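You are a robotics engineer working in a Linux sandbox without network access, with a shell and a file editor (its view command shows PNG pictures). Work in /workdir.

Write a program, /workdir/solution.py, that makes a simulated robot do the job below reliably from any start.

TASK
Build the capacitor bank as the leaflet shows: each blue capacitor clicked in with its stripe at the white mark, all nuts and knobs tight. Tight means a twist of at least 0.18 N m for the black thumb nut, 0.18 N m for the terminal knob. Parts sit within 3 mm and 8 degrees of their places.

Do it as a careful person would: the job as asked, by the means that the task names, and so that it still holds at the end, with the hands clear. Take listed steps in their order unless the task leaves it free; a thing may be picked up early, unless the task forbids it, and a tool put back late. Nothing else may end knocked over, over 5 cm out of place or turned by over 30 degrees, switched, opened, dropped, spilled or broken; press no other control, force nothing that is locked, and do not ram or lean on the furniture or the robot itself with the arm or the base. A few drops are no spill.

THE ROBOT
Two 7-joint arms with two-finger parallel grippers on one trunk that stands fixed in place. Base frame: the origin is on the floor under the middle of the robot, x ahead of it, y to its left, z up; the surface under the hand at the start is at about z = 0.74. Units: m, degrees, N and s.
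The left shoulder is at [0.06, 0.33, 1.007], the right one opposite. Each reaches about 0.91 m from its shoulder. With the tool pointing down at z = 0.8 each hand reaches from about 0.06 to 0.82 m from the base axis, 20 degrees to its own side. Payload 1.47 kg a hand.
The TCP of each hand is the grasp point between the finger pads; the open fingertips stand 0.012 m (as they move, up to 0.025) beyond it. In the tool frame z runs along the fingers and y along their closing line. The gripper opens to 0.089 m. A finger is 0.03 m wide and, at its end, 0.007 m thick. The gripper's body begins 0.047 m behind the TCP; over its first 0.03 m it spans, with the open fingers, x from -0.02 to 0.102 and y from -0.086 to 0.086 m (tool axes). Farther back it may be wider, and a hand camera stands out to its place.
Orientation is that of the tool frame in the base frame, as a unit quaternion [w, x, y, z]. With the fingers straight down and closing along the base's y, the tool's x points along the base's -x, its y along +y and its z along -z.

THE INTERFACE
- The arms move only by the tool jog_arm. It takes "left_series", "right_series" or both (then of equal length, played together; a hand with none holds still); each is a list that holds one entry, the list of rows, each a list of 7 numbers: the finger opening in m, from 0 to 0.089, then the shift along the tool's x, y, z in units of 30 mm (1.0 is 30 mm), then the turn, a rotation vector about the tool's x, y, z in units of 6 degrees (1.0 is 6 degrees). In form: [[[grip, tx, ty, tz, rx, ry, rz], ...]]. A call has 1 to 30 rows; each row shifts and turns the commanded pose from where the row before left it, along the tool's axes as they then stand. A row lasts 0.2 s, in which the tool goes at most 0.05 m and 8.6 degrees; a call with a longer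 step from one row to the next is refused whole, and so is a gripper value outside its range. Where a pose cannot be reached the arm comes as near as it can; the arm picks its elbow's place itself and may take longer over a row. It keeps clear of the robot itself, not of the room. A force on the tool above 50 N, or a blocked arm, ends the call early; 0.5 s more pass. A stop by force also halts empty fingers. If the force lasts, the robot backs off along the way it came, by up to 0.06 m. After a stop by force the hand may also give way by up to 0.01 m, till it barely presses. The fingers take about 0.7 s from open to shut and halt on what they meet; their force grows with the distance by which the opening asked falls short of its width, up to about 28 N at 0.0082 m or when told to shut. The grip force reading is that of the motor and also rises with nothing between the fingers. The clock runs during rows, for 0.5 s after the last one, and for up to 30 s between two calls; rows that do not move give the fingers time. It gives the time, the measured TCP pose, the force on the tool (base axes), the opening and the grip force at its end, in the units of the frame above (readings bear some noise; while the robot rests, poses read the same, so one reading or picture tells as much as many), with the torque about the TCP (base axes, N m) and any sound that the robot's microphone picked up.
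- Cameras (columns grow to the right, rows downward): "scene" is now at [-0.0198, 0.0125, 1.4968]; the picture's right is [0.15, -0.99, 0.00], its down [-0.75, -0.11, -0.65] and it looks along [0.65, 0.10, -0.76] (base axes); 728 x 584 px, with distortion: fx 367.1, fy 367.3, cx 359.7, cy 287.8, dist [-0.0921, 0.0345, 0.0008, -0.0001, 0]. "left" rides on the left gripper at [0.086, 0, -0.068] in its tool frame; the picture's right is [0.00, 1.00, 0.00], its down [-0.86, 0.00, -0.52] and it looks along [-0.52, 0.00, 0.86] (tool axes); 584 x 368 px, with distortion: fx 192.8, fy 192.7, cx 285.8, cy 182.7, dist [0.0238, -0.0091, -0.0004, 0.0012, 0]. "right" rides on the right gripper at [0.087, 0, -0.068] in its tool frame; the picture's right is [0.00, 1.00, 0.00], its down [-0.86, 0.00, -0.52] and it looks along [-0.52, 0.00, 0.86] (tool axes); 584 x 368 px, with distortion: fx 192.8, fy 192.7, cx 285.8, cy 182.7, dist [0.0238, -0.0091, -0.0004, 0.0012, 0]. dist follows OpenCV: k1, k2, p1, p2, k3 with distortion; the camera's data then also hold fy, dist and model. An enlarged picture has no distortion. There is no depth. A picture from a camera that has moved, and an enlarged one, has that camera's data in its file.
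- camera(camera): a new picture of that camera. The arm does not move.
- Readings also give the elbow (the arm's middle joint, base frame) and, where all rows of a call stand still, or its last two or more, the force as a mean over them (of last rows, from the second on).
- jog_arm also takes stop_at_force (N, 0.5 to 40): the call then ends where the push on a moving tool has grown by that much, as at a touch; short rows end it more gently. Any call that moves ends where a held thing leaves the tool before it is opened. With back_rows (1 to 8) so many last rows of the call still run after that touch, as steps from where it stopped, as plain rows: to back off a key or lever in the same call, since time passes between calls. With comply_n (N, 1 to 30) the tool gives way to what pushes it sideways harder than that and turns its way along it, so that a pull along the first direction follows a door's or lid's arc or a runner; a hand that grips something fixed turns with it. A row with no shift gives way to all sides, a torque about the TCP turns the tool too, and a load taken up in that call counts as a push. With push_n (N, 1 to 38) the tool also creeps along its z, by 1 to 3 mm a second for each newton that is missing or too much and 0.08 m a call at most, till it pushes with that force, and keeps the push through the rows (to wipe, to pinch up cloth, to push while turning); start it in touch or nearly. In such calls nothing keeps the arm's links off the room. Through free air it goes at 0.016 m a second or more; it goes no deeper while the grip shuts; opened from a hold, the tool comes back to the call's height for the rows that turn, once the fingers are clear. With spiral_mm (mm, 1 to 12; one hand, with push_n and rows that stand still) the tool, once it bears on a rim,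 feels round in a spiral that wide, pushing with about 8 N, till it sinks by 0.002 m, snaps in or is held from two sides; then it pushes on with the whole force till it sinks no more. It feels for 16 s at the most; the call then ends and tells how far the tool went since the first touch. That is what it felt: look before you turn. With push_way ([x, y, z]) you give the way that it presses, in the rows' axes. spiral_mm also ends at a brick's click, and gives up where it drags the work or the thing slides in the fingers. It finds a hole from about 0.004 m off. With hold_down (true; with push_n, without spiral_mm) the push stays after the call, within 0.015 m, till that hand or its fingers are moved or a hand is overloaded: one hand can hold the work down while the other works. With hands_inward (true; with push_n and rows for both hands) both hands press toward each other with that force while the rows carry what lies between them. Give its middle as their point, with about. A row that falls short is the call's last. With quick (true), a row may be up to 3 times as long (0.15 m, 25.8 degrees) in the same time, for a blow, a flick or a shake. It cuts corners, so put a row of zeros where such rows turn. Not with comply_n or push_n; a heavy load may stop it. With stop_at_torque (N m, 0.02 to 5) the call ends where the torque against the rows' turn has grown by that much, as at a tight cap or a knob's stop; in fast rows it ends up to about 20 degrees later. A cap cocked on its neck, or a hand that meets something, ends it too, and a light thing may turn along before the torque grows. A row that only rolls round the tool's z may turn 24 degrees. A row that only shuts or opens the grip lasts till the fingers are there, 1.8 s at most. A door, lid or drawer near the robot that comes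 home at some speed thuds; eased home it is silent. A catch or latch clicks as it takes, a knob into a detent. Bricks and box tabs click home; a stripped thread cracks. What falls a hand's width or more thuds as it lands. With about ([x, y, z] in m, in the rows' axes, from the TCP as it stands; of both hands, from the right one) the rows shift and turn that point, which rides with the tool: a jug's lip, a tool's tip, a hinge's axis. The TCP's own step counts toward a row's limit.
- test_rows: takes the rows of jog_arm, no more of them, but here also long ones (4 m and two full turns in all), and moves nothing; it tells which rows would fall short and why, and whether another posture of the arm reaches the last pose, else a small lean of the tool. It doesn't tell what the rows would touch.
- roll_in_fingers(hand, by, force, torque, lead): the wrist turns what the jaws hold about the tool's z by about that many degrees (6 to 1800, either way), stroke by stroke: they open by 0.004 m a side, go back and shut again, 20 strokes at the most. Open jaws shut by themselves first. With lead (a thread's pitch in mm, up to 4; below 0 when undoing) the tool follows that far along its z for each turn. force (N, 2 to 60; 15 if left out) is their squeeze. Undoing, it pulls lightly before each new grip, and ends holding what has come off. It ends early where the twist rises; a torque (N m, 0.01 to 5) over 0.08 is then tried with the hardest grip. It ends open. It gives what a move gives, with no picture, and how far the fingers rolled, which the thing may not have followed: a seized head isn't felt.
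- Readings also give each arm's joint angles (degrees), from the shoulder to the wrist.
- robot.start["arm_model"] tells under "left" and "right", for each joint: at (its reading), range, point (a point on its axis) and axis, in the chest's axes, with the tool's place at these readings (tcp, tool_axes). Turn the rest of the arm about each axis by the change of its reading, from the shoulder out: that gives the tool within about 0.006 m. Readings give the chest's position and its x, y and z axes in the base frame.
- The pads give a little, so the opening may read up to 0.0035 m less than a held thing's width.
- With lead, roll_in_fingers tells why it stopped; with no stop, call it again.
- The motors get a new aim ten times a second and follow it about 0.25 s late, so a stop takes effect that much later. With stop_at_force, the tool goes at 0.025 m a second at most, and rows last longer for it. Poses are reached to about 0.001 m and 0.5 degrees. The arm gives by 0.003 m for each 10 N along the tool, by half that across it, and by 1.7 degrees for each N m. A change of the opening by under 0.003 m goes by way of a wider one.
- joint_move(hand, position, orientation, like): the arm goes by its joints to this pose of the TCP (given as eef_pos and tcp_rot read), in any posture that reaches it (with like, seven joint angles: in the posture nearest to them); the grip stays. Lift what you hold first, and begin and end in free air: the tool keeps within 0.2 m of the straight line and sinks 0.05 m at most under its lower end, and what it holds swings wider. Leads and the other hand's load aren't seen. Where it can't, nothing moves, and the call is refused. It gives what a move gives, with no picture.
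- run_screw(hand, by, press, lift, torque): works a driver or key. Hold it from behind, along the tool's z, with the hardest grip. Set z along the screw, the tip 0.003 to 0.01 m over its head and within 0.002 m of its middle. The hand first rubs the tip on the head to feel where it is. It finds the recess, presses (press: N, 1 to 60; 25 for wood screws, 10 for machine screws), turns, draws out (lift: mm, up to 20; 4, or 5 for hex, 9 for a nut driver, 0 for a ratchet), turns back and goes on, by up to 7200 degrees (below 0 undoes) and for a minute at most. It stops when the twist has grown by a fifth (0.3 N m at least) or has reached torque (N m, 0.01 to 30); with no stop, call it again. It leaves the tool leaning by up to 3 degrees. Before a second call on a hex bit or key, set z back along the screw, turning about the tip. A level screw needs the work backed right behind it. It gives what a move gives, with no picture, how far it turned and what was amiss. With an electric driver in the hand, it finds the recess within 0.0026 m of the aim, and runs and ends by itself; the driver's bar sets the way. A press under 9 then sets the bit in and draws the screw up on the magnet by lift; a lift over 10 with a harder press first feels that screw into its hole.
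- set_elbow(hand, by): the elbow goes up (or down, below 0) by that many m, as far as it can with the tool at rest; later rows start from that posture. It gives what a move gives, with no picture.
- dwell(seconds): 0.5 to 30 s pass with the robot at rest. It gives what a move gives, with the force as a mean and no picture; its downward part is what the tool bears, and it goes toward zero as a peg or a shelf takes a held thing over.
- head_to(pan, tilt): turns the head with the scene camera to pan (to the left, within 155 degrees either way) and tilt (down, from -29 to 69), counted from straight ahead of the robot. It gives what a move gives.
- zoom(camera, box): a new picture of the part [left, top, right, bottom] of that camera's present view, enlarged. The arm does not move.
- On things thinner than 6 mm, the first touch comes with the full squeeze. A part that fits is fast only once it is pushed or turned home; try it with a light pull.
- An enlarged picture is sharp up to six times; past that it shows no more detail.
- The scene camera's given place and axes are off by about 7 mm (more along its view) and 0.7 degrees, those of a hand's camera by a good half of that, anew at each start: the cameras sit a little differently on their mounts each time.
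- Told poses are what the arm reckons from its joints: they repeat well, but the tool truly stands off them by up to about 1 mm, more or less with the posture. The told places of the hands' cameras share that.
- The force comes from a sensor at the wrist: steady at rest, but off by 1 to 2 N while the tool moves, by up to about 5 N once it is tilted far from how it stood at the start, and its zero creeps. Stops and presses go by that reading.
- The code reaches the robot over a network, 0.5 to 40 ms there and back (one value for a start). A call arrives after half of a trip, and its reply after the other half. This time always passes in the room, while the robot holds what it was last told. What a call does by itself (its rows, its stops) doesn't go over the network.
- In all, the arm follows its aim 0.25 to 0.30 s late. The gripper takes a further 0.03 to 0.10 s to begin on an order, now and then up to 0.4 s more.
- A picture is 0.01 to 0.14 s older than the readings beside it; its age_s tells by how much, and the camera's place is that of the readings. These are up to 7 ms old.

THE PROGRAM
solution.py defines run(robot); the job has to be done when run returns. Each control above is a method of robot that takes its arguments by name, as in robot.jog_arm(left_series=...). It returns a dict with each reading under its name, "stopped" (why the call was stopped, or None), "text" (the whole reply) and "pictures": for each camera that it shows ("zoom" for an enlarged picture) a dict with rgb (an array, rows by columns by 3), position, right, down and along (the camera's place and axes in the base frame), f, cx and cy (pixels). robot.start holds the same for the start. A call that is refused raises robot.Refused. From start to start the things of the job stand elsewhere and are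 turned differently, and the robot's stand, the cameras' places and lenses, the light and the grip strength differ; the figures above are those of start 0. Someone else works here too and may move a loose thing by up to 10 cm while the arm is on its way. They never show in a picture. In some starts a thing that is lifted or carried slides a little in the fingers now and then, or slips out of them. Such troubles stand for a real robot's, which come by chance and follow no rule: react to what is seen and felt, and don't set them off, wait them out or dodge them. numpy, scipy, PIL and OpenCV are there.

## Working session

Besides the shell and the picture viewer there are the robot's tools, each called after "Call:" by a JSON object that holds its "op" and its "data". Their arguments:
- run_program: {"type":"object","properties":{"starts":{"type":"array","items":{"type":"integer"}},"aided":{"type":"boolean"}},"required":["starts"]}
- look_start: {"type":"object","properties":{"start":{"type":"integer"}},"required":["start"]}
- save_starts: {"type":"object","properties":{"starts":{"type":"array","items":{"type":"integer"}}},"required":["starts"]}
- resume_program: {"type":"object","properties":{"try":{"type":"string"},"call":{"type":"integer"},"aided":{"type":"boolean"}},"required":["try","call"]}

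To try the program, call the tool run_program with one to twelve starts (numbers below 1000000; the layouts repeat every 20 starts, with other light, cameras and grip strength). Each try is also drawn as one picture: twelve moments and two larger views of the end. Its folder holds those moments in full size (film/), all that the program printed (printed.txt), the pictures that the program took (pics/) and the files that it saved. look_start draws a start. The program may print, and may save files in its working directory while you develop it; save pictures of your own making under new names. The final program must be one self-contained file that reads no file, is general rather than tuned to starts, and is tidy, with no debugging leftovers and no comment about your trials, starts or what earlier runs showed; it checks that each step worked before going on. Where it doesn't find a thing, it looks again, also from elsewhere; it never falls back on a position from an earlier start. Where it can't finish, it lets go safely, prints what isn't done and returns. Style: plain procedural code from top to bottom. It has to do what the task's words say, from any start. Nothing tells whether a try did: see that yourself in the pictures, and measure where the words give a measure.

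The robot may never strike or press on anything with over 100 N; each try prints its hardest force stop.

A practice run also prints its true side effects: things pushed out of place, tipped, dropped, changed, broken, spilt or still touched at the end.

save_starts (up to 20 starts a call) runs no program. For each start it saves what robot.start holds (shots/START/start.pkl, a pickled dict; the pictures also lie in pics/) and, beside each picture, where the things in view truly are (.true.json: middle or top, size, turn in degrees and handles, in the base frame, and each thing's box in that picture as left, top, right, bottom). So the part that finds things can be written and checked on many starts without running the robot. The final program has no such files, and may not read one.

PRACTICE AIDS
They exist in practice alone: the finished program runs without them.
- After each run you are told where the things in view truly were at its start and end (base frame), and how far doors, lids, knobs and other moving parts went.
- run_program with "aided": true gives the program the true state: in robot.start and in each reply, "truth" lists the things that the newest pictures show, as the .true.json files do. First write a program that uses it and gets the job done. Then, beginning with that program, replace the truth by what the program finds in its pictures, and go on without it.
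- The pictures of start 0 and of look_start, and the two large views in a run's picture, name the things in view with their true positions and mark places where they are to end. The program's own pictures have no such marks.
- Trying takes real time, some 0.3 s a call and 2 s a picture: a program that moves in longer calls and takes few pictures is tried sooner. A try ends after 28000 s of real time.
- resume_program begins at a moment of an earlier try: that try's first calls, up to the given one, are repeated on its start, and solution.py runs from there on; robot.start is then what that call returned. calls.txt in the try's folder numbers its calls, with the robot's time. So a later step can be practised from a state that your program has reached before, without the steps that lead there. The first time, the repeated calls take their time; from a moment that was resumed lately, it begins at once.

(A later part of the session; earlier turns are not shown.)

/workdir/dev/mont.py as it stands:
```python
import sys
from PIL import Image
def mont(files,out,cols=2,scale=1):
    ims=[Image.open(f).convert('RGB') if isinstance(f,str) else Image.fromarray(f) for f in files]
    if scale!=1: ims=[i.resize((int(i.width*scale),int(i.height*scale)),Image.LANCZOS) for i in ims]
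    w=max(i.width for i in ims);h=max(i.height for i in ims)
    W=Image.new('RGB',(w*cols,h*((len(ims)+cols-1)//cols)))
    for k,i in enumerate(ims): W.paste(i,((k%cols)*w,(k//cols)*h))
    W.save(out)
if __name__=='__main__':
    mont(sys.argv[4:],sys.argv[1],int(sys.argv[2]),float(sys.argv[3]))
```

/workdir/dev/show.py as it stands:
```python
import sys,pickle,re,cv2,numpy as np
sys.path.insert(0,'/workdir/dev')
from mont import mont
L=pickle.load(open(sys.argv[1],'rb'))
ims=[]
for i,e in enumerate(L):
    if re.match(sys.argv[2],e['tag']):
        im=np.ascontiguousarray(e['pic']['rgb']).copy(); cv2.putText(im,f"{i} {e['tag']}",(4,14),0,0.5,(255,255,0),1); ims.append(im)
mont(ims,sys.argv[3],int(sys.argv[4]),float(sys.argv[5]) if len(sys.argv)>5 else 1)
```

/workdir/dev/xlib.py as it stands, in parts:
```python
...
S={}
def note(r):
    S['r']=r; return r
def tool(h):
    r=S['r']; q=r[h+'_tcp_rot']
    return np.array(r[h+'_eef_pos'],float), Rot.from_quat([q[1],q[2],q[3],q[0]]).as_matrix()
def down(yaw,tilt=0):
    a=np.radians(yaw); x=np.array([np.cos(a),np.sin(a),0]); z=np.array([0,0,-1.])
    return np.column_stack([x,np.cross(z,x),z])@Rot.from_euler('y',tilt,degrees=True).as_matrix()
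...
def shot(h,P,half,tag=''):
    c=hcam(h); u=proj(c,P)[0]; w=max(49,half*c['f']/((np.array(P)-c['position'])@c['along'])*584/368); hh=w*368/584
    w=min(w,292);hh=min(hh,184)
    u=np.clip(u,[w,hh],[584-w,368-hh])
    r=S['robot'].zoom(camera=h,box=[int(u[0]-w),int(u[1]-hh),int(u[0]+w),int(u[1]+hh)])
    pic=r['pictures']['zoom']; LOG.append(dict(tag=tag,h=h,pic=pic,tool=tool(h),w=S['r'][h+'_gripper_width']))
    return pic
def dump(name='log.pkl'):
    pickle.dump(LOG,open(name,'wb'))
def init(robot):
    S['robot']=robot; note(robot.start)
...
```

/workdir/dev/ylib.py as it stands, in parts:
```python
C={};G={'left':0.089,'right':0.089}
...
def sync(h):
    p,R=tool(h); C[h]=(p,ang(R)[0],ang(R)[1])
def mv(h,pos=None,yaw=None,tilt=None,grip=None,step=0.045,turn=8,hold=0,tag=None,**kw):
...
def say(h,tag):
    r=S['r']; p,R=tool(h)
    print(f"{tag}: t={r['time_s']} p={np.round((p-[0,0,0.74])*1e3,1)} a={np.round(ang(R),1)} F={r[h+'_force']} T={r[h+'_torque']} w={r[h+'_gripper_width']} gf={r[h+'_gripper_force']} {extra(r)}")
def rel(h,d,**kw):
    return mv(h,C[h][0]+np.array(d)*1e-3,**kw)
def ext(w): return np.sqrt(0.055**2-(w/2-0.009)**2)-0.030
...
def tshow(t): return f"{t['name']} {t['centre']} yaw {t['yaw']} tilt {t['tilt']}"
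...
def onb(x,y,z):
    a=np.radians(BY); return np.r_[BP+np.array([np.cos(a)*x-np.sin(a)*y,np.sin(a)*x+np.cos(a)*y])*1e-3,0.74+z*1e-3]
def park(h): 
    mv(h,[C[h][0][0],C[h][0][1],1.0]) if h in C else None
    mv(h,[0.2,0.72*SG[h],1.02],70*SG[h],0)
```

View /workdir/pics/m.png

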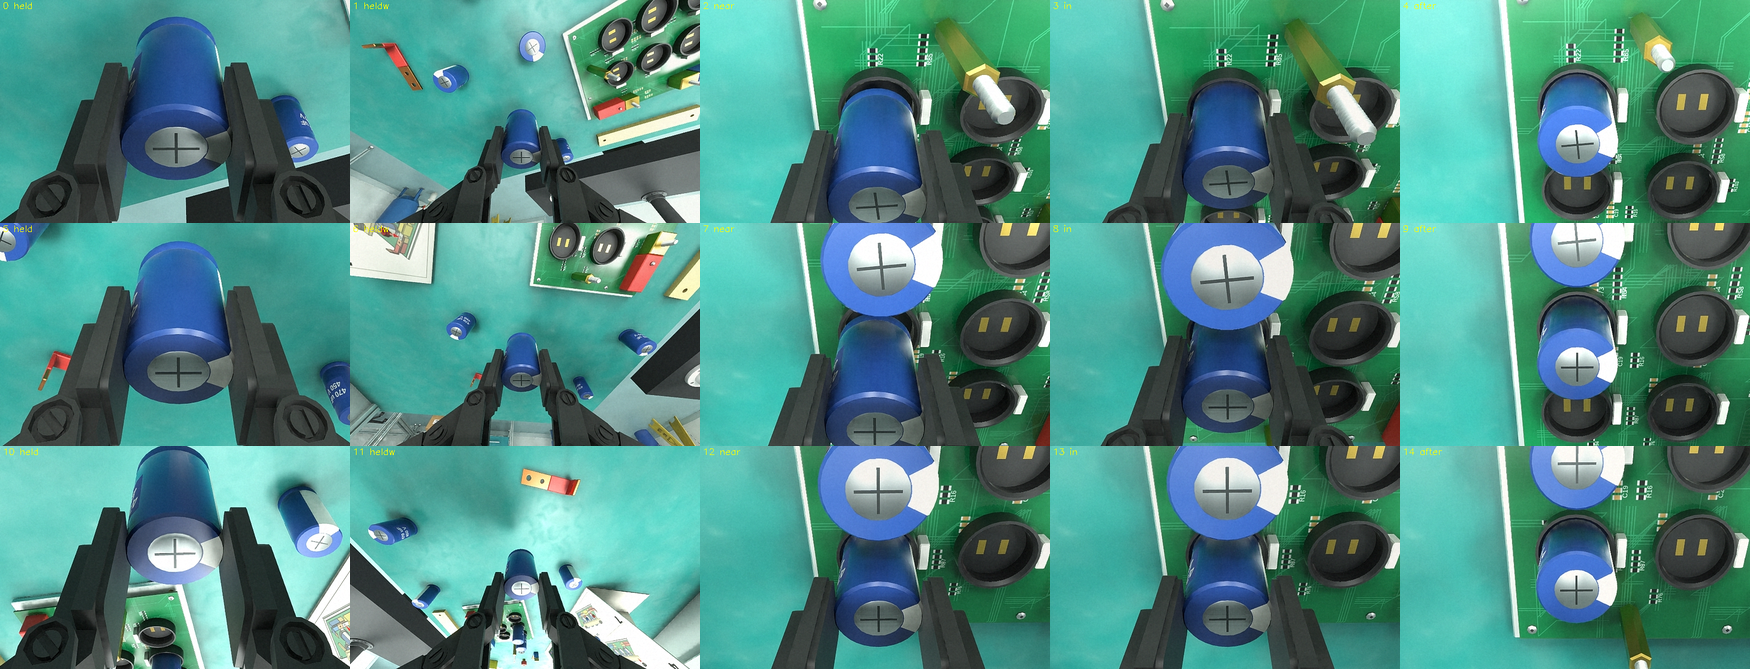

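```bash
cd /workdir; tail -3 runs/009_start10/calls.txt; sed -i "s/return ' | '.join(l for l in r\['text'\].split('\\\\n') if l and not l.startswith(keys))/return ' | '.join(l for l in r['text'].split('\\\\n') if l and not l.startswith(keys) and 'joints allow' not in l)/" dev/ylib.py; grep -n "joints allow" dev/ylib.py
cat > dev/e7.py <<'E'
def pick(h,x,y,yaw,tips,w,op):
    z=0.74+tips+ext(w)
    mv(h,[x,y,0.90],yaw,0,grip=op)
    mv(h,[x,y,z],step=0.02)
    mv(h,grip=0,tag='shut')
    mv(h,[x,y,0.90])
    return z
def run(robot):
    global BP
    init(robot); h='left'
    BP=np.array([0.5225,0.0692])
    caps=[(0.728,0.277,158),(0.371,0.26,-166),(0.414,0.428,-106)]
    for (x,y,cy),cup,gy in zip(caps,[(52,-4),(0,-4),(-52,-4)],(-22,14,-106)):
        pyaw=gy+BY-cy
        z=pick(h,x,y,gy,0.026,0.035,0.055)
        P=onb(*cup,0)
        mv(h,[P[0],P[1],0.90],pyaw)
        shot(h,[P[0],P[1],0.89],0.04,'held')
        mv(h,[P[0],P[1],z+0.045],step=0.02,hold=2)
        rel(h,[0,0,-36],step=0.004,stop_at_force=12,tag='push')
        mv(h,grip=0.046)
        mv(h,[P[0],P[1],0.90])
    z=pick(h,0.337,0.063,-91,0.002,0.04,0.065)
    P=onb(0,27,0)
    mv(h,[P[0],P[1],0.90],BY)
    shot(h,[P[0],P[1],0.89],0.3,'strap')
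    mv(h,[P[0],P[1],z+0.088],step=0.02,hold=2,tag='near')
    shot(h,onb(92,27,85),0.03,'strapA');shot(h,onb(-92,27,85),0.02,'strapB')
    for k in range(14):
        r=rel(h,[0,0,-2],hold=2,tag=f'step{k}')
        if r[h+'_force'][2]>8 or r['stopped']: break
    shot(h,onb(92,27,75),0.03,'strapA');shot(h,onb(-92,27,75),0.02,'strapB')
    mv(h,grip=0.05,tag='open')
    mv(h,[P[0],P[1],0.90])
    shot(h,[P[0],P[1],0.89],0.3,'strap')
    park(h)
    for t in robot.camera(camera='scene')['truth']:
        if 'link' in t['name'] or 'strap' in t['name']: print(tshow(t))
    dump()
E
cat dev/xlib.py dev/ylib.py dev/e7.py > solution.py
```

```text
78 98.1 s jog_arm
79 102.7 s jog_arm
80 102.7 s camera
30:    return ' | '.join(l for l in r['text'].split('\n') if l and not l.startswith(keys) and 'joints allow' not in l)[:700]
```

Call:
{"op": "resume_program", "data": {"try": "009_start10", "call": 80, "aided": true}}

```text
start 10: the program crashed; ended at 116 s after 5 calls; force stops 0; side effects: cb can1 is still touched; picture: runs/010_start10/film.png
truly, at the start (base frame, m): link board middle [0.521, 0.07, 0.781], turned -87.0 degrees; hold-down strap middle [0.337, 0.063, 0.745], turned -91.0 degrees; sleeved bus bar middle [0.685, 0.464, 0.757], turned -19.0 degrees; sleeved bus bar middle [0.612, -0.229, 0.757], turned 78.0 degrees; snubber capacitor middle [0.393, -0.274, 0.757], turned 151.0 degrees; link capacitor middle [0.618, 0.242, 0.765], turned -81.0 degrees; link capacitor middle [0.728, 0.277, 0.765], turned 158.0 degrees; link capacitor middle [0.633, 0.381, 0.765], turned 82.0 degrees; link capacitor middle [0.371, 0.26, 0.765], turned -166.0 degrees; link capacitor middle [0.556, 0.288, 0.765], turned -26.0 degrees; link capacitor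 middle [0.414, 0.428, 0.765], turned -106.0 degrees; black thumb nut middle [0.419, -0.107, 0.748], turned -123.0 degrees; terminal knob middle [0.553, -0.273, 0.751], turned 35.0 degrees; black thumb nut middle [0.559, -0.147, 0.748], turned 61.0 degrees; terminal knob middle [0.445, -0.413, 0.751], turned -2.0 degrees
truly, at the end (base frame, m): link board middle [0.523, 0.069, 0.781], turned -87.0 degrees; hold-down strap middle [0.337, 0.063, 0.745], turned -91.0 degrees; sleeved bus bar middle [0.685, 0.464, 0.757], turned -19.0 degrees; sleeved bus bar middle [0.612, -0.229, 0.757], turned 78.0 degrees; snubber capacitor middle [0.393, -0.274, 0.757], turned 151.0 degrees; link capacitor middle [0.58, 0.072, 0.779], turned -87.0 degrees; link capacitor middle [0.517, 0.014, 0.874], turned -95.0 degrees; link capacitor middle [0.577, 0.124, 0.779], turned -87.0 degrees; link capacitor middle [0.371, 0.26, 0.765], turned -166.0 degrees; link capacitor middle [0.582, 0.02, 0.779], turned -82.0 degrees; link capacitor middle [0.414, 0.428, 0.765], turned -106.0 degrees; black thumb nut middle [0.419, -0.107, 0.748], turned -123.0 degrees; terminal knob middle [0.553, -0.273, 0.751], turned 35.0 degrees; black thumb nut middle [0.559, -0.147, 0.748], turned 61.0 degrees; terminal knob middle [0.445, -0.413, 0.751], turned -2.0 degrees; leaflet middle [0.814, -0.016, 0.873], turned -107.0 degrees
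shut: t=110.9 p=[725.7 273.   50.3] a=[-22.3  -0.2] F=[-0.6, 0.2, 0.9] T=[-0.02, -0.06, 0.01] w=0.0349 gf=28.1 
Traceback (most recent call last):
  File "solution.py", line 133, in run
    shot(h,[P[0],P[1],0.89],0.04,'held')
    ~~~~^^^^^^^^^^^^^^^^^^^^^^^^^^^^^^^^
  File "solution.py", line 58, in shot
    c=hcam(h); u=proj(c,P)[0]; w=max(49,half*c['f']/((np.array(P)-c['position'])@c['along'])*584/368); hh=w*368/584
  File "solution.py", line 49, in hcam
    p,R=tool(h); c=dict(S['robot'].start['pictures'][h]) if 'cam'+h not in S else S['cam'+h]
                        ~~~~~~~~~~~~~~~~~~~~~~~~~~~~^^^
KeyError: 'left'
```

```bash
cd /workdir; cat >> dev/ylib.py <<'E'
def hcam(h):
    if 'ext'+h not in S:
        s=S['robot'].camera(camera=h); c=S['cam'+h]=dict(s['pictures'][h]); note(s); p0,R0=tool(h)
        S['ext'+h]={k:R0.T@(c[k]-(p0 if k=='position' else 0)) for k in('position','right','down','along')}
    p,R=tool(h); c=dict(S['cam'+h])
    for k,v in S['ext'+h].items(): c[k]=R@v+(p if k=='position' else 0)
    return c
def fix(h):
    p,yw,t=C[h]; q=Rot.from_matrix(down(yw,t)).as_quat()
    note(S['robot'].joint_move(hand=h,position=[float(v) for v in p],orientation=[float(v) for v in (q[3],q[0],q[1],q[2])],like=S['r'][h+'_joint angles']))
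E
sed -i 's/mv(h,\[x,y,0.90\],yaw,0,grip=op)/mv(h,[x,y,0.90],yaw,0,grip=op); say(h,"prefix"); fix(h); say(h,"fix")/' dev/e7.py
cat dev/xlib.py dev/ylib.py dev/e7.py > solution.py
```

```text
(no output)
```

Call:
{"op": "resume_program", "data": {"try": "009_start10", "call": 80, "aided": true}}

```text
start 10: the program crashed; ended at 115 s after 7 calls; force stops 0; side effects: cb can1 is still touched; picture: runs/011_start10/film.png
truly, at the start (base frame, m): link board middle [0.521, 0.07, 0.781], turned -87.0 degrees; hold-down strap middle [0.337, 0.063, 0.745], turned -91.0 degrees; sleeved bus bar middle [0.685, 0.464, 0.757], turned -19.0 degrees; sleeved bus bar middle [0.612, -0.229, 0.757], turned 78.0 degrees; snubber capacitor middle [0.393, -0.274, 0.757], turned 151.0 degrees; link capacitor middle [0.618, 0.242, 0.765], turned -81.0 degrees; link capacitor middle [0.728, 0.277, 0.765], turned 158.0 degrees; link capacitor middle [0.633, 0.381, 0.765], turned 82.0 degrees; link capacitor middle [0.371, 0.26, 0.765], turned -166.0 degrees; link capacitor middle [0.556, 0.288, 0.765], turned -26.0 degrees; link capacitor middle [0.414, 0.428, 0.765], turned -106.0 degrees; black thumb nut middle [0.419, -0.107, 0.748], turned -123.0 degrees; terminal knob middle [0.553, -0.273, 0.751], turned 35.0 degrees; black thumb nut middle [0.559, -0.147, 0.748], turned 61.0 degrees; terminal knob middle [0.445, -0.413, 0.751], turned -2.0 degrees
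truly, at the end (base frame, m): link board middle [0.523, 0.069, 0.781], turned -87.0 degrees; hold-down strap middle [0.337, 0.063, 0.745], turned -91.0 degrees; sleeved bus bar middle [0.685, 0.464, 0.757], turned -19.0 degrees; sleeved bus bar middle [0.612, -0.229, 0.757], turned 78.0 degrees; snubber capacitor middle [0.393, -0.274, 0.757], turned 151.0 degrees; link capacitor middle [0.58, 0.072, 0.779], turned -87.0 degrees; link capacitor middle [0.521, 0.015, 0.875], turned -88.0 degrees; link capacitor middle [0.577, 0.124, 0.779], turned -87.0 degrees; link capacitor middle [0.371, 0.26, 0.765], turned -166.0 degrees; link capacitor middle [0.582, 0.02, 0.779], turned -82.0 degrees; link capacitor middle [0.414, 0.428, 0.765], turned -106.0 degrees; black thumb nut middle [0.419, -0.107, 0.748], turned -123.0 degrees; terminal knob middle [0.553, -0.273, 0.751], turned 35.0 degrees; black thumb nut middle [0.559, -0.147, 0.748], turned 61.0 degrees; terminal knob middle [0.445, -0.413, 0.751], turned -2.0 degrees; leaflet middle [0.814, -0.016, 0.873], turned -107.0 degrees
prefix: t=106.6 p=[725.3 273.5 157.9] a=[-22.5   0. ] F=[-0.3, 0.0, -0.1] T=[0.0, -0.04, 0.01] w=0.0547 gf=0.1 
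fix: t=107.4 p=[727.6 276.7 159.8] a=[-21.9   0.1] F=[-0.4, 0.2, 0.1] T=[-0.01, -0.08, 0.01] w=0.0547 gf=0.1 
shut: t=110.2 p=[728.2 277.1  49.9] a=[-21.9   0.1] F=[-0.2, 0.2, 0.4] T=[-0.03, -0.08, 0.01] w=0.0349 gf=28.0 
Traceback (most recent call last):
  File "solution.py", line 143, in run
    shot(h,[P[0],P[1],0.89],0.04,'held')
    ~~~~^^^^^^^^^^^^^^^^^^^^^^^^^^^^^^^^
  File "solution.py", line 58, in shot
    c=hcam(h); u=proj(c,P)[0]; w=max(49,half*c['f']/((np.array(P)-c['position'])@c['along'])*584/368); hh=w*368/584
  File "solution.py", line 118, in hcam
    s=S['robot'].camera(camera=h); c=S['cam'+h]=dict(s['pictures'][h]); note(s); p0,R0=tool(h)
                                                                                       ~~~~^^^
  File "solution.py", line 8, in tool
    r=S['r']; q=r[h+'_tcp_rot']
                ~^^^^^^^^^^^^^^
KeyError: 'left_tcp_rot'
```

```bash
cd /workdir; sed -i "s/ note(s); p0,R0=tool(h)/ p0,R0=tool(h)/" dev/ylib.py
sed -i 's/say(h,"prefix"); fix(h); say(h,"fix")/fix(h)/; s/mv(h,\[P\[0\],P\[1\],0.90\],\(pyaw\|BY\))/&; fix(h)/' dev/e7.py; grep -n fix dev/e7.py
cat dev/xlib.py dev/ylib.py dev/e7.py > solution.py
```

```text
3:    mv(h,[x,y,0.90],yaw,0,grip=op); fix(h)
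17:        mv(h,[P[0],P[1],0.90],pyaw); fix(h)
25:    mv(h,[P[0],P[1],0.90],BY); fix(h)
```

Call:
{"op": "resume_program", "data": {"try": "009_start10", "call": 80, "aided": true}}

```text
start 10: the program ran to its end; ended at 197 s after 70 calls; force stops 0; side effects: none; picture: runs/012_start10/film.png
truly, at the start (base frame, m): link board middle [0.521, 0.07, 0.781], turned -87.0 degrees; hold-down strap middle [0.337, 0.063, 0.745], turned -91.0 degrees; sleeved bus bar middle [0.685, 0.464, 0.757], turned -19.0 degrees; sleeved bus bar middle [0.612, -0.229, 0.757], turned 78.0 degrees; snubber capacitor middle [0.393, -0.274, 0.757], turned 151.0 degrees; link capacitor middle [0.618, 0.242, 0.765], turned -81.0 degrees; link capacitor middle [0.728, 0.277, 0.765], turned 158.0 degrees; link capacitor middle [0.633, 0.381, 0.765], turned 82.0 degrees; link capacitor middle [0.371, 0.26, 0.765], turned -166.0 degrees; link capacitor middle [0.556, 0.288, 0.765], turned -26.0 degrees; link capacitor middle [0.414, 0.428, 0.765], turned -106.0 degrees; black thumb nut middle [0.419, -0.107, 0.748], turned -123.0 degrees; terminal knob middle [0.553, -0.273, 0.751], turned 35.0 degrees; black thumb nut middle [0.559, -0.147, 0.748], turned 61.0 degrees; terminal knob middle [0.445, -0.413, 0.751], turned -2.0 degrees
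truly, at the end (base frame, m): link board middle [0.523, 0.069, 0.781], turned -87.0 degrees; hold-down strap middle [0.549, 0.07, 0.809], turned -87.0 degrees; sleeved bus bar middle [0.685, 0.464, 0.757], turned -19.0 degrees; sleeved bus bar middle [0.612, -0.229, 0.757], turned 78.0 degrees; snubber capacitor middle [0.393, -0.274, 0.757], turned 151.0 degrees; link capacitor middle [0.58, 0.072, 0.779], turned -87.0 degrees; link capacitor middle [0.52, 0.017, 0.78], turned -92.0 degrees; link capacitor middle [0.577, 0.124, 0.779], turned -87.0 degrees; link capacitor middle [0.518, 0.069, 0.779], turned -88.0 degrees; link capacitor middle [0.582, 0.02, 0.779], turned -82.0 degrees; link capacitor middle [0.515, 0.121, 0.779], turned -88.0 degrees; black thumb nut middle [0.419, -0.107, 0.748], turned -123.0 degrees; terminal knob middle [0.553, -0.273, 0.751], turned 35.0 degrees; black thumb nut middle [0.559, -0.147, 0.748], turned 61.0 degrees; terminal knob middle [0.445, -0.413, 0.751], turned -2.0 degrees; bay fan middle [0.41, -1.03, 0.78], turned -87.0 degrees
349 gf=27.6 heard: snap | stopped in row 10 (left hand): the force on the tool changed by as much as was asked; the commanded pose now lies on the row's line, as far along as the tool got
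shut: t=167.2 p=[336.9  63.3  25.5] a=[-90.9  -0.2] F=[-2.1, 0.6, 3.5] T=[-0.35, 0.07, -0.15] w=0.04 gf=27.2 
near: t=172.4 p=[549.3  70.8 113.3] a=[-87.6  -0.1] F=[-0.1, 0.0, -1.4] T=[0.0, -0.03, 0.01] w=0.04 gf=27.9 
step0: t=173.6 p=[549.5  70.5 111.3] a=[-87.6  -0.1] F=[-0.2, -0.2, -1.5] T=[0.01, -0.05, 0.01] w=0.04 gf=27.4 
step1: t=174.8 p=[549.5  70.4 110.1] a=[-87.6  -0.1] F=[0.0, 0.0, -1.2] T=[0.0, -0.02, 0.01] w=0.04 gf=27.8 
step2: t=175.9 p=[549.9  70.4 108. ] a=[-87.6  -0.1] F=[-0.2, -0.2, -1.4] T=[0.02, -0.04, 0.01] w=0.04 gf=27.7 
step3: t=177.0 p=[548.9  70.2 106. ] a=[-87.6  -0.1] F=[-0.1, 0.0, -1.4] T=[-0.01, -0.02, 0.01] w=0.04 gf=28.5 
step4: t=178.2 p=[549.   70.5 103.6] a=[-87.6  -0.1] F=[-0.3, -0.1, -1.4] T=[0.02, -0.06, 0.01] w=0.04 gf=27.6 
step5: t=179.3 p=[549.1  70.3 101.9] a=[-87.6  -0.1] F=[-0.1, 0.0, -1.5] T=[0.0, -0.03, 0.02] w=0.04 gf=27.7 
step6: t=180.4 p=[549.1  70.3  99.5] a=[-87.6  -0.1] F=[-0.3, -0.1, -1.5] T=[0.01, -0.06, 0.02] w=0.04 gf=27.5 
step7: t=181.6 p=[549.1  70.2  98.3] a=[-87.6  -0.1] F=[-0.1, 0.1, -1.5] T=[-0.01, -0.03, 0.0] w=0.04 gf=28.0 
step8: t=182.7 p=[549.3  70.4  95.6] a=[-87.6  -0.1] F=[-0.1, 0.2, -1.4] T=[-0.03, -0.02, 0.01] w=0.04 gf=27.7 
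step9: t=183.8 p=[549.3  70.3  94. ] a=[-87.6  -0.1] F=[-0.2, 0.2, -1.5] T=[-0.03, -0.04, 0.01] w=0.04 gf=27.7 
step10: t=185.0 p=[549.1  70.3  91.9] a=[-87.6  -0.1] F=[-0.2, 0.0, -1.5] T=[-0.01, -0.04, 0.01] w=0.04 gf=27.9 
step11: t=186.1 p=[549.5  69.9  90.2] a=[-87.4  -0.1] F=[-0.1, 0.4, -0.2] T=[-0.06, 0.0, 0.04] w=0.04 gf=27.5 
step12: t=187.3 p=[549.8  69.9  89.8] a=[-87.2   0. ] F=[-1.6, 1.0, 3.6] T=[0.06, 0.08, 0.01] w=0.04 gf=27.6 
step13: t=188.4 p=[549.6  69.9  89.4] a=[-87.2  -0.1] F=[-2.5, 1.4, 5.2] T=[0.11, 0.12, 0.02] w=0.04 gf=27.0 
open: t=190.2 p=[549.6  70.   89.6] a=[-87.2   0. ] F=[-0.1, -0.1, 0.2] T=[0.01, -0.03, 0.01] w=0.0504 gf=0.0 
link board [0.523, 0.069, 0.781] yaw -87.0 tilt 0
hold-down strap [0.549, 0.07, 0.809] yaw -87.0 tilt 2
link capacitor [0.58, 0.072, 0.779] yaw -87.0 tilt 0
link capacitor [0.52, 0.017, 0.78] yaw -92.0 tilt 1
link capacitor [0.577, 0.124, 0.779] yaw -87.0 tilt 0
link capacitor [0.518, 0.069, 0.779] yaw -88.0 tilt 0
link capacitor [0.582, 0.02, 0.779] yaw -82.0 tilt 0
link capacitor [0.515, 0.121, 0.779] yaw -88.0 tilt 0
```

```bash
cd /workdir; head -7 runs/012_start10/printed.txt | cut -c1-320;  python3 dev/show.py runs/012_start10/log.pkl '.' pics/m.png 3 0.9; tail -2 runs/012_start10/calls.txt
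```

```text
shut: t=110.2 p=[728.2 277.1  49.9] a=[-21.9   0.1] F=[-0.2, 0.2, 0.4] T=[-0.03, -0.08, 0.01] w=0.0349 gf=28.0 
push: t=120.1 p=[521.1  17.9  71.2] a=[92.7  0.1] F=[-0.9, 0.8, 0.0] T=[0.0, -0.04, 0.01] w=0.0344 gf=28.0 stopped in row 10 (left hand): the force on the tool changed by as much as was asked; the commanded pose now lies on the row's line, as far along as the tool got
shut: t=128.8 p=[370.8 260.4  50.2] a=[14.1  0. ] F=[-0.2, 0.1, 0.2] T=[0.0, -0.05, 0.01] w=0.0349 gf=27.0 
push: t=137.8 p=[517.7  68.9  63.9] a=[92.4 -0.1] F=[-4.8, 2.5, 9.5] T=[0.09, 0.13, 0.01] w=0.0349 gf=27.9 heard: snap
shut: t=149.3 p=[413.7 428.2  49.7] a=[-105.8    0.1] F=[0.0, -0.2, 0.1] T=[0.0, -0.05, 0.01] w=0.0349 gf=27.9 
push: t=159.5 p=[515.4 121.1  63.3] a=[-87.4   0.1] F=[0.3, -0.4, -2.3] T=[0.0, -0.06, 0.0] w=0.0349 gf=27.6 heard: snap | stopped in row 10 (left hand): the force on the tool changed by as much as was asked; the commanded pose now lies on the row's line, as far along as the tool got
shut: t=167.2 p=[336.9  63.3  25.5] a=[-90.9  -0.2] F=[-2.1, 0.6, 3.5] T=[-0.35, 0.07, -0.15] w=0.04 gf=27.2 
149 196.9 s jog_arm
150 196.9 s camera
```

View /workdir/pics/m.png

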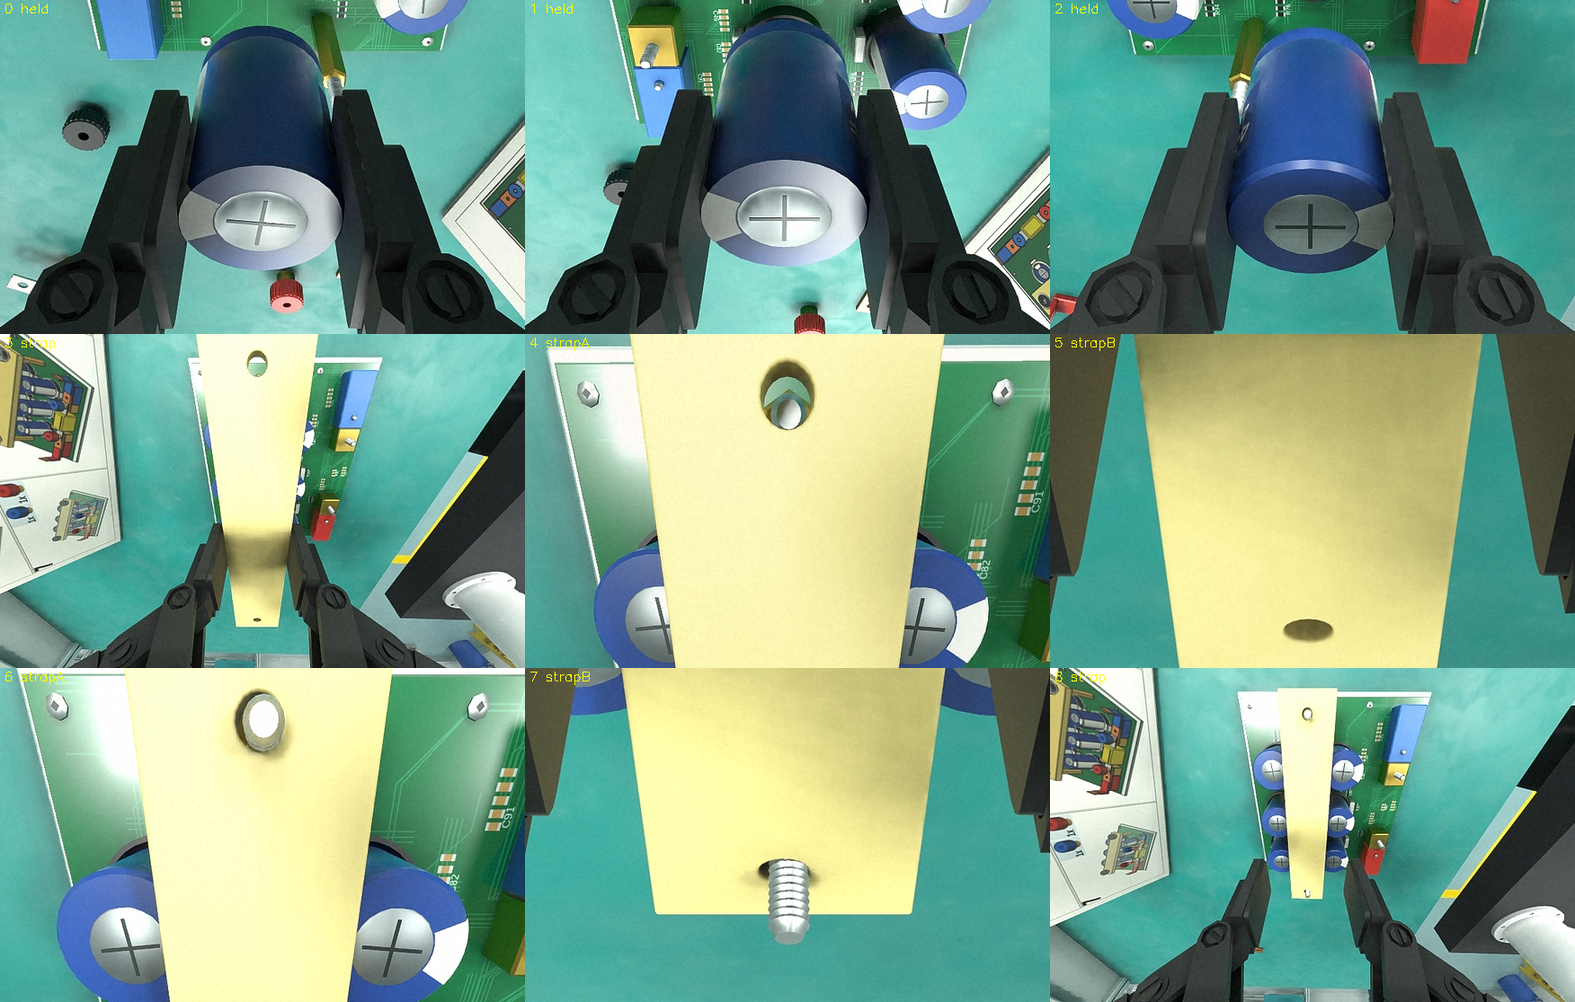

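```bash
cd /workdir; cat >> dev/ylib.py <<'E'
def pick(h,x,y,yaw,tips,w,op):
    z=0.74+tips+ext(w)
    mv(h,[x,y,0.90],yaw,0,grip=op); fix(h)
    mv(h,[x,y,z],step=0.02)
    mv(h,grip=0,tag='shut')
    mv(h,[x,y,0.90])
    return z
def roll(h,**kw):
    note(S['robot'].roll_in_fingers(hand=h,**kw)); say(h,'roll'+str(kw)); sync(h); G[h]=S['r'][h+'_gripper_width']
E
cat > dev/e8.py <<'E'
def run(robot):
    global BP
    init(robot); h='right'
    BP=np.array([0.5225,0.0692])
    for (x,y),px,off in (((0.419,-0.107),92,0),((0.559,-0.147),-92,0.0015)):
        z=pick(h,x,y,0,0.003,0.026,0.05)
        P=onb(px,27,0)+[off,0,0]
        mv(h,[P[0],P[1],0.90],20); fix(h)
        shot(h,[P[0],P[1],0.88],0.03,'held')
        mv(h,[P[0],P[1],z+0.088],step=0.02,hold=2,tag='near')
        shot(h,onb(px,27,85),0.025,'near')
        for k in range(10):
            r=rel(h,[0,0,-1.5],hold=2,tag=f'step{k}')
            if r[h+'_force'][2]>5 or r['stopped']: break
        shot(h,onb(px,27,85),0.025,'on')
        if off:
            mv(h,hold=3,push_n=8,spiral_mm=4,tag='spiral')
            shot(h,onb(px,27,85),0.025,'spi')
        roll(h,by=720,lead=1,torque=0.25)
        shot(h,onb(px,27,85),0.025,'rolled')
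        roll(h,by=1800,lead=1,torque=0.25)
        shot(h,onb(px,27,85),0.025,'rolled')
        roll(h,by=1800,lead=1,torque=0.25)
        shot(h,onb(px,27,85),0.025,'rolled')
        mv(h,grip=0.04)
        mv(h,[P[0],P[1],0.90])
        shot(h,onb(px,27,85),0.025,'after')
    park(h)
    for t in robot.camera(camera='scene')['truth']:
        if 'board' in t['name'] or 'strap' in t['name'] or 'nut' in t['name']: print(t)
    dump()
E
cat dev/xlib.py dev/ylib.py dev/e8.py > solution.py
```

```text
(no output)
```

Call:
{"op": "resume_program", "data": {"try": "012_start10", "call": 150, "aided": true}}

```text
start 10: the program ran to its end; ended at 565 s after 53 calls; force stops 0; side effects: none; picture: runs/013_start10/film.png
truly, at the start (base frame, m): link board middle [0.521, 0.07, 0.781], turned -87.0 degrees; hold-down strap middle [0.337, 0.063, 0.745], turned -91.0 degrees; sleeved bus bar middle [0.685, 0.464, 0.757], turned -19.0 degrees; sleeved bus bar middle [0.612, -0.229, 0.757], turned 78.0 degrees; snubber capacitor middle [0.393, -0.274, 0.757], turned 151.0 degrees; link capacitor middle [0.618, 0.242, 0.765], turned -81.0 degrees; link capacitor middle [0.728, 0.277, 0.765], turned 158.0 degrees; link capacitor middle [0.633, 0.381, 0.765], turned 82.0 degrees; link capacitor middle [0.371, 0.26, 0.765], turned -166.0 degrees; link capacitor middle [0.556, 0.288, 0.765], turned -26.0 degrees; link capacitor middle [0.414, 0.428, 0.765], turned -106.0 degrees; black thumb nut middle [0.419, -0.107, 0.748], turned -123.0 degrees; terminal knob middle [0.553, -0.273, 0.751], turned 35.0 degrees; black thumb nut middle [0.559, -0.147, 0.748], turned 61.0 degrees; terminal knob middle [0.445, -0.413, 0.751], turned -2.0 degrees
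truly, at the end (base frame, m): link board middle [0.522, 0.067, 0.781], turned -87.0 degrees; hold-down strap middle [0.572, 0.067, 0.809], turned -86.0 degrees; sleeved bus bar middle [0.685, 0.464, 0.757], turned -19.0 degrees; sleeved bus bar middle [0.612, -0.229, 0.757], turned 78.0 degrees; snubber capacitor middle [0.393, -0.274, 0.757], turned 151.0 degrees; link capacitor middle [0.579, 0.07, 0.779], turned -87.0 degrees; link capacitor middle [0.52, 0.014, 0.78], turned -84.0 degrees; link capacitor middle [0.577, 0.122, 0.779], turned -87.0 degrees; link capacitor middle [0.518, 0.066, 0.78], turned -86.0 degrees; link capacitor middle [0.582, 0.018, 0.779], turned -82.0 degrees; link capacitor middle [0.515, 0.118, 0.78], turned -87.0 degrees; black thumb nut middle [0.553, -0.024, 0.822], turned 160.0 degrees; terminal knob middle [0.553, -0.273, 0.751], turned 35.0 degrees; black thumb nut middle [0.544, 0.16, 0.822], turned 53.0 degrees; terminal knob middle [0.445, -0.413, 0.751], turned -2.0 degrees; bay fan middle [0.41, -1.03, 0.78], turned -87.0 degrees
T=[0.0, 0.0, 0.01] w=0.0392 gf=0.2 fingers rolled: 491.0 | strokes: 5 | stopped: the twist at the wrist rose to the torque asked for
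shut: t=376.7 p=[ 558.6 -147.    28.4] a=[-0.2  0.1] F=[0.3, 0.0, 0.0] T=[-0.01, 0.01, 0.01] w=0.026 gf=28.1 
near: t=383.6 p=[546.1 162.4 116. ] a=[20.   0.1] F=[0.2, 0.1, -0.1] T=[-0.01, 0.03, 0.01] w=0.026 gf=27.5 
step0: t=384.8 p=[546.6 162.9 114.6] a=[20.   0.1] F=[0.4, 0.3, 0.0] T=[-0.04, 0.06, 0.01] w=0.026 gf=28.3 
step1: t=385.9 p=[546.4 162.8 112.6] a=[20.   0.1] F=[0.4, 0.3, -0.3] T=[-0.04, 0.06, 0.02] w=0.026 gf=27.9 
step2: t=387.1 p=[546.5 162.6 111.6] a=[20.   0.1] F=[0.2, 0.2, -0.4] T=[-0.03, 0.02, 0.01] w=0.026 gf=27.6 
step3: t=388.2 p=[546.7 162.8 110.7] a=[20.   0.1] F=[0.4, 0.5, 1.1] T=[-0.03, 0.03, 0.01] w=0.026 gf=28.0 
step4: t=389.3 p=[546.7 162.9 110.7] a=[20.   0.1] F=[-0.2, -0.1, 3.1] T=[-0.07, 0.06, 0.01] w=0.026 gf=28.2 
step5: t=390.5 p=[546.9 163.1 110.7] a=[20.   0.2] F=[-0.7, -1.0, 5.7] T=[-0.06, 0.1, 0.02] w=0.026 gf=27.6 
spiral: t=401.1 p=[542.3 159.6 107.5] a=[19.5  0.7] F=[-4.0, -5.7, 3.0] T=[-0.01, 0.09, 0.01] w=0.026 gf=27.9 the right tool went since the first touch: [-0.0045, -0.0034, -0.0031] | stopped in row 4 (right hand): it sank and bears again, or is held from two sides; the commanded pose is now the measured one
roll{'by': 720, 'lead': 1, 'torque': 0.25}: t=451.4 p=[543.6 160.3 104.6] a=[19.1  1.4] F=[0.3, 0.5, -0.1] T=[-0.05, 0.04, 0.01] w=0.0388 gf=0.1 fingers rolled: 720.0 | strokes: 6
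roll{'by': 1800, 'lead': 1, 'torque': 0.25}: t=512.7 p=[544.  160.7 101.1] a=[-121.6   -0.5] F=[0.2, 0.4, -0.1] T=[-0.05, 0.02, 0.01] w=0.0384 gf=0.1 fingers rolled: 1040.0 | strokes: 7
roll{'by': 1800, 'lead': 1, 'torque': 0.25}: t=556.5 p=[543.7 160.7 100.5] a=[39.   1.1] F=[0.0, 0.5, 0.1] T=[-0.07, -0.01, 0.01] w=0.0392 gf=0.1 fingers rolled: 413.0 | strokes: 5 | stopped: the twist at the wrist rose to the torque asked for
{'name': 'link board', 'centre': [0.522, 0.067, 0.781], 'size': [0.232, 0.192, 0.082], 'yaw': -87.0, 'tilt': 0, 'foot_top_z': [0.74, 0.822]}
{'name': 'hold-down strap', 'centre': [0.572, 0.067, 0.809], 'size': [0.212, 0.04, 0.01], 'yaw': -86.0, 'tilt': 0, 'foot_top_z': [0.804, 0.814]}
{'name': 'black thumb nut', 'centre': [0.553, -0.024, 0.822], 'size': [0.026, 0.026, 0.016], 'yaw': 160.0, 'tilt': 0, 'foot_top_z': [0.814, 0.83]}
{'name': 'black thumb nut', 'centre': [0.544, 0.16, 0.822], 'size': [0.026, 0.026, 0.016], 'yaw': 53.0, 'tilt': 0, 'foot_top_z': [0.814, 0.83]}
```

```bash
cd /workdir; head -12 runs/013_start10/printed.txt | cut -c1-320;  python3 dev/show.py runs/013_start10/log.pkl '.' pics/m.png 4 0.7; tail -2 runs/013_start10/calls.txt
```

```text
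shut: t=205.6 p=[ 418.4 -107.1   27.6] a=[0. 0.] F=[0.0, 0.1, -0.7] T=[-0.01, -0.01, 0.01] w=0.026 gf=27.6 
near: t=212.0 p=[555.9 -21.6 119.3] a=[19.9  0.4] F=[2.1, -0.3, 4.2] T=[-0.02, -0.01, -0.01] w=0.026 gf=28.1 
step0: t=213.1 p=[556.1 -21.3 118.8] a=[20.   0.5] F=[1.3, -0.4, 5.9] T=[0.03, 0.0, 0.0] w=0.026 gf=27.8 
roll{'by': 720, 'lead': 1, 'torque': 0.25}: t=262.3 p=[553.5 -20.3 105.3] a=[19.  -0.3] F=[0.0, 0.1, -0.2] T=[-0.01, 0.0, 0.01] w=0.0388 gf=0.1 fingers rolled: 720.0 | strokes: 6
roll{'by': 1800, 'lead': 1, 'torque': 0.25}: t=324.0 p=[553.7 -21.2 103.2] a=[-131.7   -0.4] F=[0.3, 0.2, -0.4] T=[-0.03, 0.04, 0.01] w=0.0388 gf=0.1 fingers rolled: 1050.0 | strokes: 7
roll{'by': 1800, 'lead': 1, 'torque': 0.25}: t=369.7 p=[553.5 -20.8 101.6] a=[-35.   -0.7] F=[0.0, 0.1, -0.4] T=[0.0, 0.0, 0.01] w=0.0392 gf=0.2 fingers rolled: 491.0 | strokes: 5 | stopped: the twist at the wrist rose to the torque asked for
shut: t=376.7 p=[ 558.6 -147.    28.4] a=[-0.2  0.1] F=[0.3, 0.0, 0.0] T=[-0.01, 0.01, 0.01] w=0.026 gf=28.1 
near: t=383.6 p=[546.1 162.4 116. ] a=[20.   0.1] F=[0.2, 0.1, -0.1] T=[-0.01, 0.03, 0.01] w=0.026 gf=27.5 
step0: t=384.8 p=[546.6 162.9 114.6] a=[20.   0.1] F=[0.4, 0.3, 0.0] T=[-0.04, 0.06, 0.01] w=0.026 gf=28.3 
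step1: t=385.9 p=[546.4 162.8 112.6] a=[20.   0.1] F=[0.4, 0.3, -0.3] T=[-0.04, 0.06, 0.02] w=0.026 gf=27.9 
step2: t=387.1 p=[546.5 162.6 111.6] a=[20.   0.1] F=[0.2, 0.2, -0.4] T=[-0.03, 0.02, 0.01] w=0.026 gf=27.6 
step3: t=388.2 p=[546.7 162.8 110.7] a=[20.   0.1] F=[0.4, 0.5, 1.1] T=[-0.03, 0.03, 0.01] w=0.026 gf=28.0 
202 564.8 s jog_arm
203 564.9 s camera
```

View /workdir/pics/m.png

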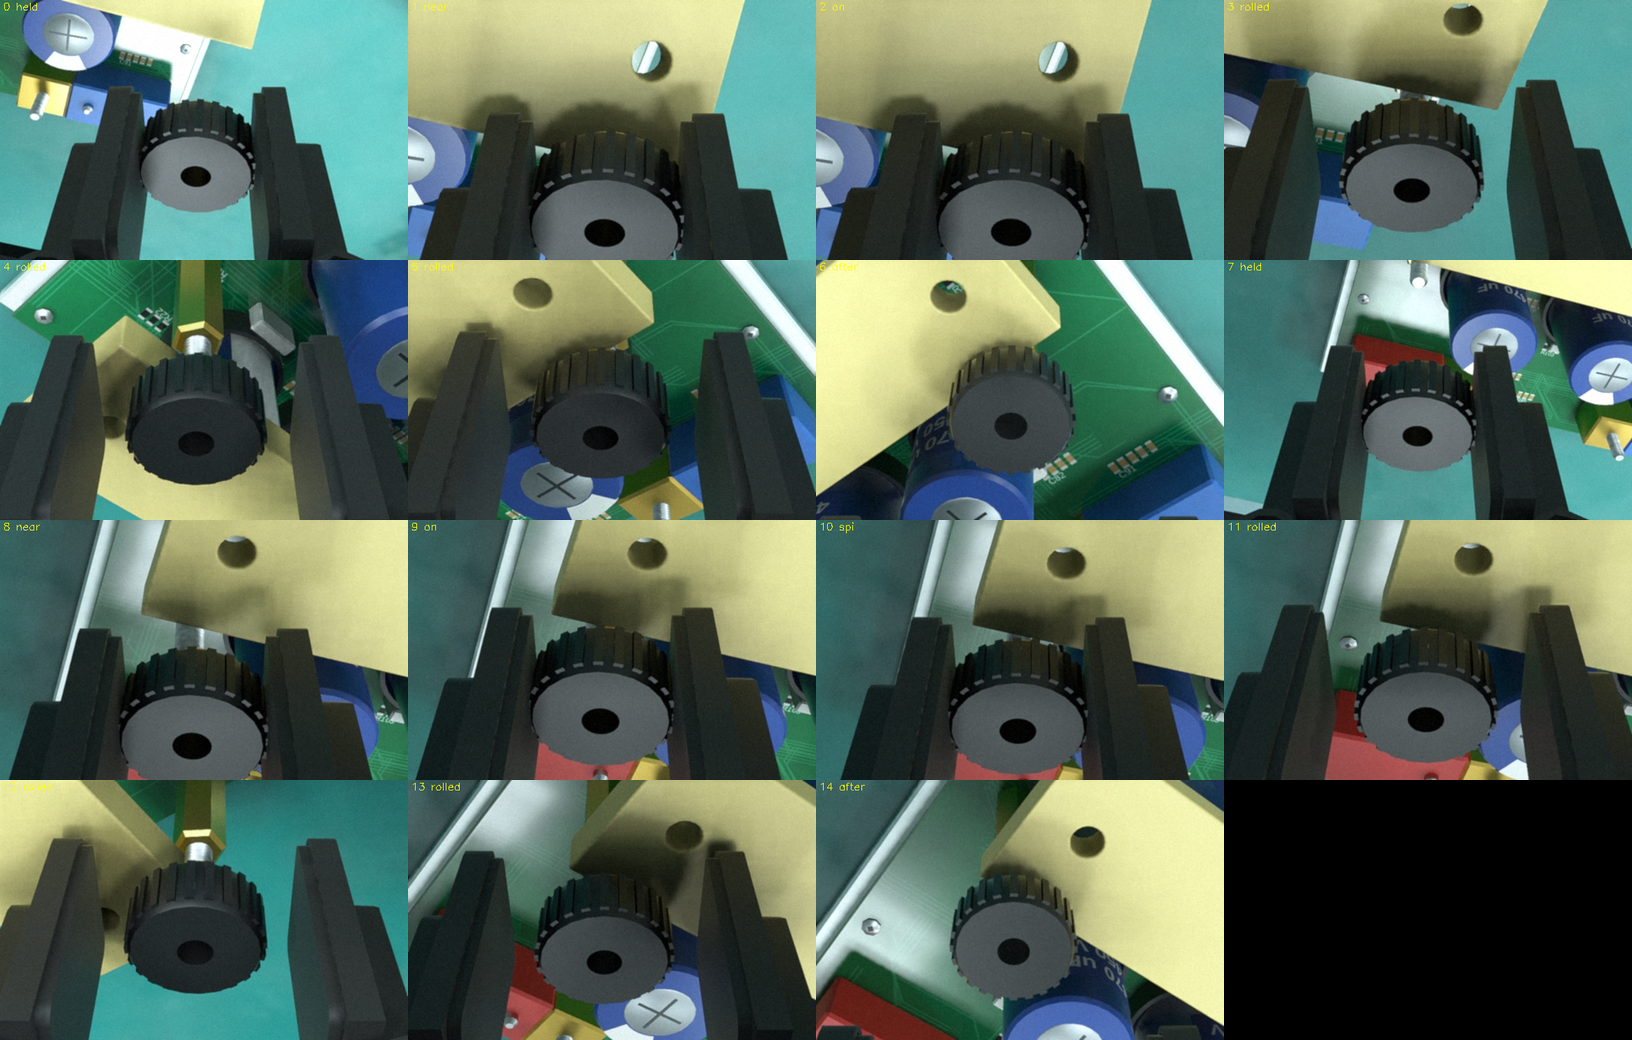

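```bash
cd /workdir; ls runs/013_start10/film runs/013_start10/pics | head -50; sed -n 78,84p runs/013_start10/calls.txt; sed -n 145,160p runs/013_start10/calls.txt;  sed -n 145,150p runs/012_start10/calls.txt
```

```text
runs/013_start10/film:
00_103s.png
01_115s.png
02_129s.png
03_146s.png
04_163s.png
05_181s.png
06_197s.png
07_262s.png
08_370s.png
09_451s.png
10_557s.png
11_565s.png

runs/013_start10/pics:
181_scene.json
181_scene.png
190_right.json
190_right.png
191_zoom.json
191_zoom.png
193_zoom.json
193_zoom.png
195_zoom.json
195_zoom.png
198_zoom.json
198_zoom.png
201_zoom.json
201_zoom.png
204_zoom.json
204_zoom.png
207_zoom.json
207_zoom.png
215_zoom.json
215_zoom.png
217_zoom.json
217_zoom.png
225_zoom.json
225_zoom.png
227_zoom.json
227_zoom.png
230_zoom.json
230_zoom.png
233_zoom.json
233_zoom.png
236_zoom.json
236_zoom.png
239_zoom.json
239_zoom.png
242_scene.json
78 98.1 s jog_arm
79 102.7 s jog_arm
80 102.7 s camera
81 106.6 s jog_arm
82 107.4 s joint_move
83 109.1 s jog_arm
84 110.2 s jog_arm
145 189.1 s jog_arm
146 190.2 s jog_arm
147 190.2 s zoom
148 191.3 s jog_arm
149 196.7 s jog_arm
150 196.7 s camera
151 201.0 s jog_arm
152 202.5 s joint_move
153 204.5 s jog_arm
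154 205.6 s jog_arm
155 206.8 s jog_arm
156 208.9 s jog_arm
157 210.4 s joint_move
158 210.4 s camera
159 210.4 s zoom
160 212.0 s jog_arm
145 190.2 s jog_arm
146 191.2 s jog_arm
147 191.2 s zoom
148 192.3 s jog_arm
149 196.9 s jog_arm
150 196.9 s camera
```

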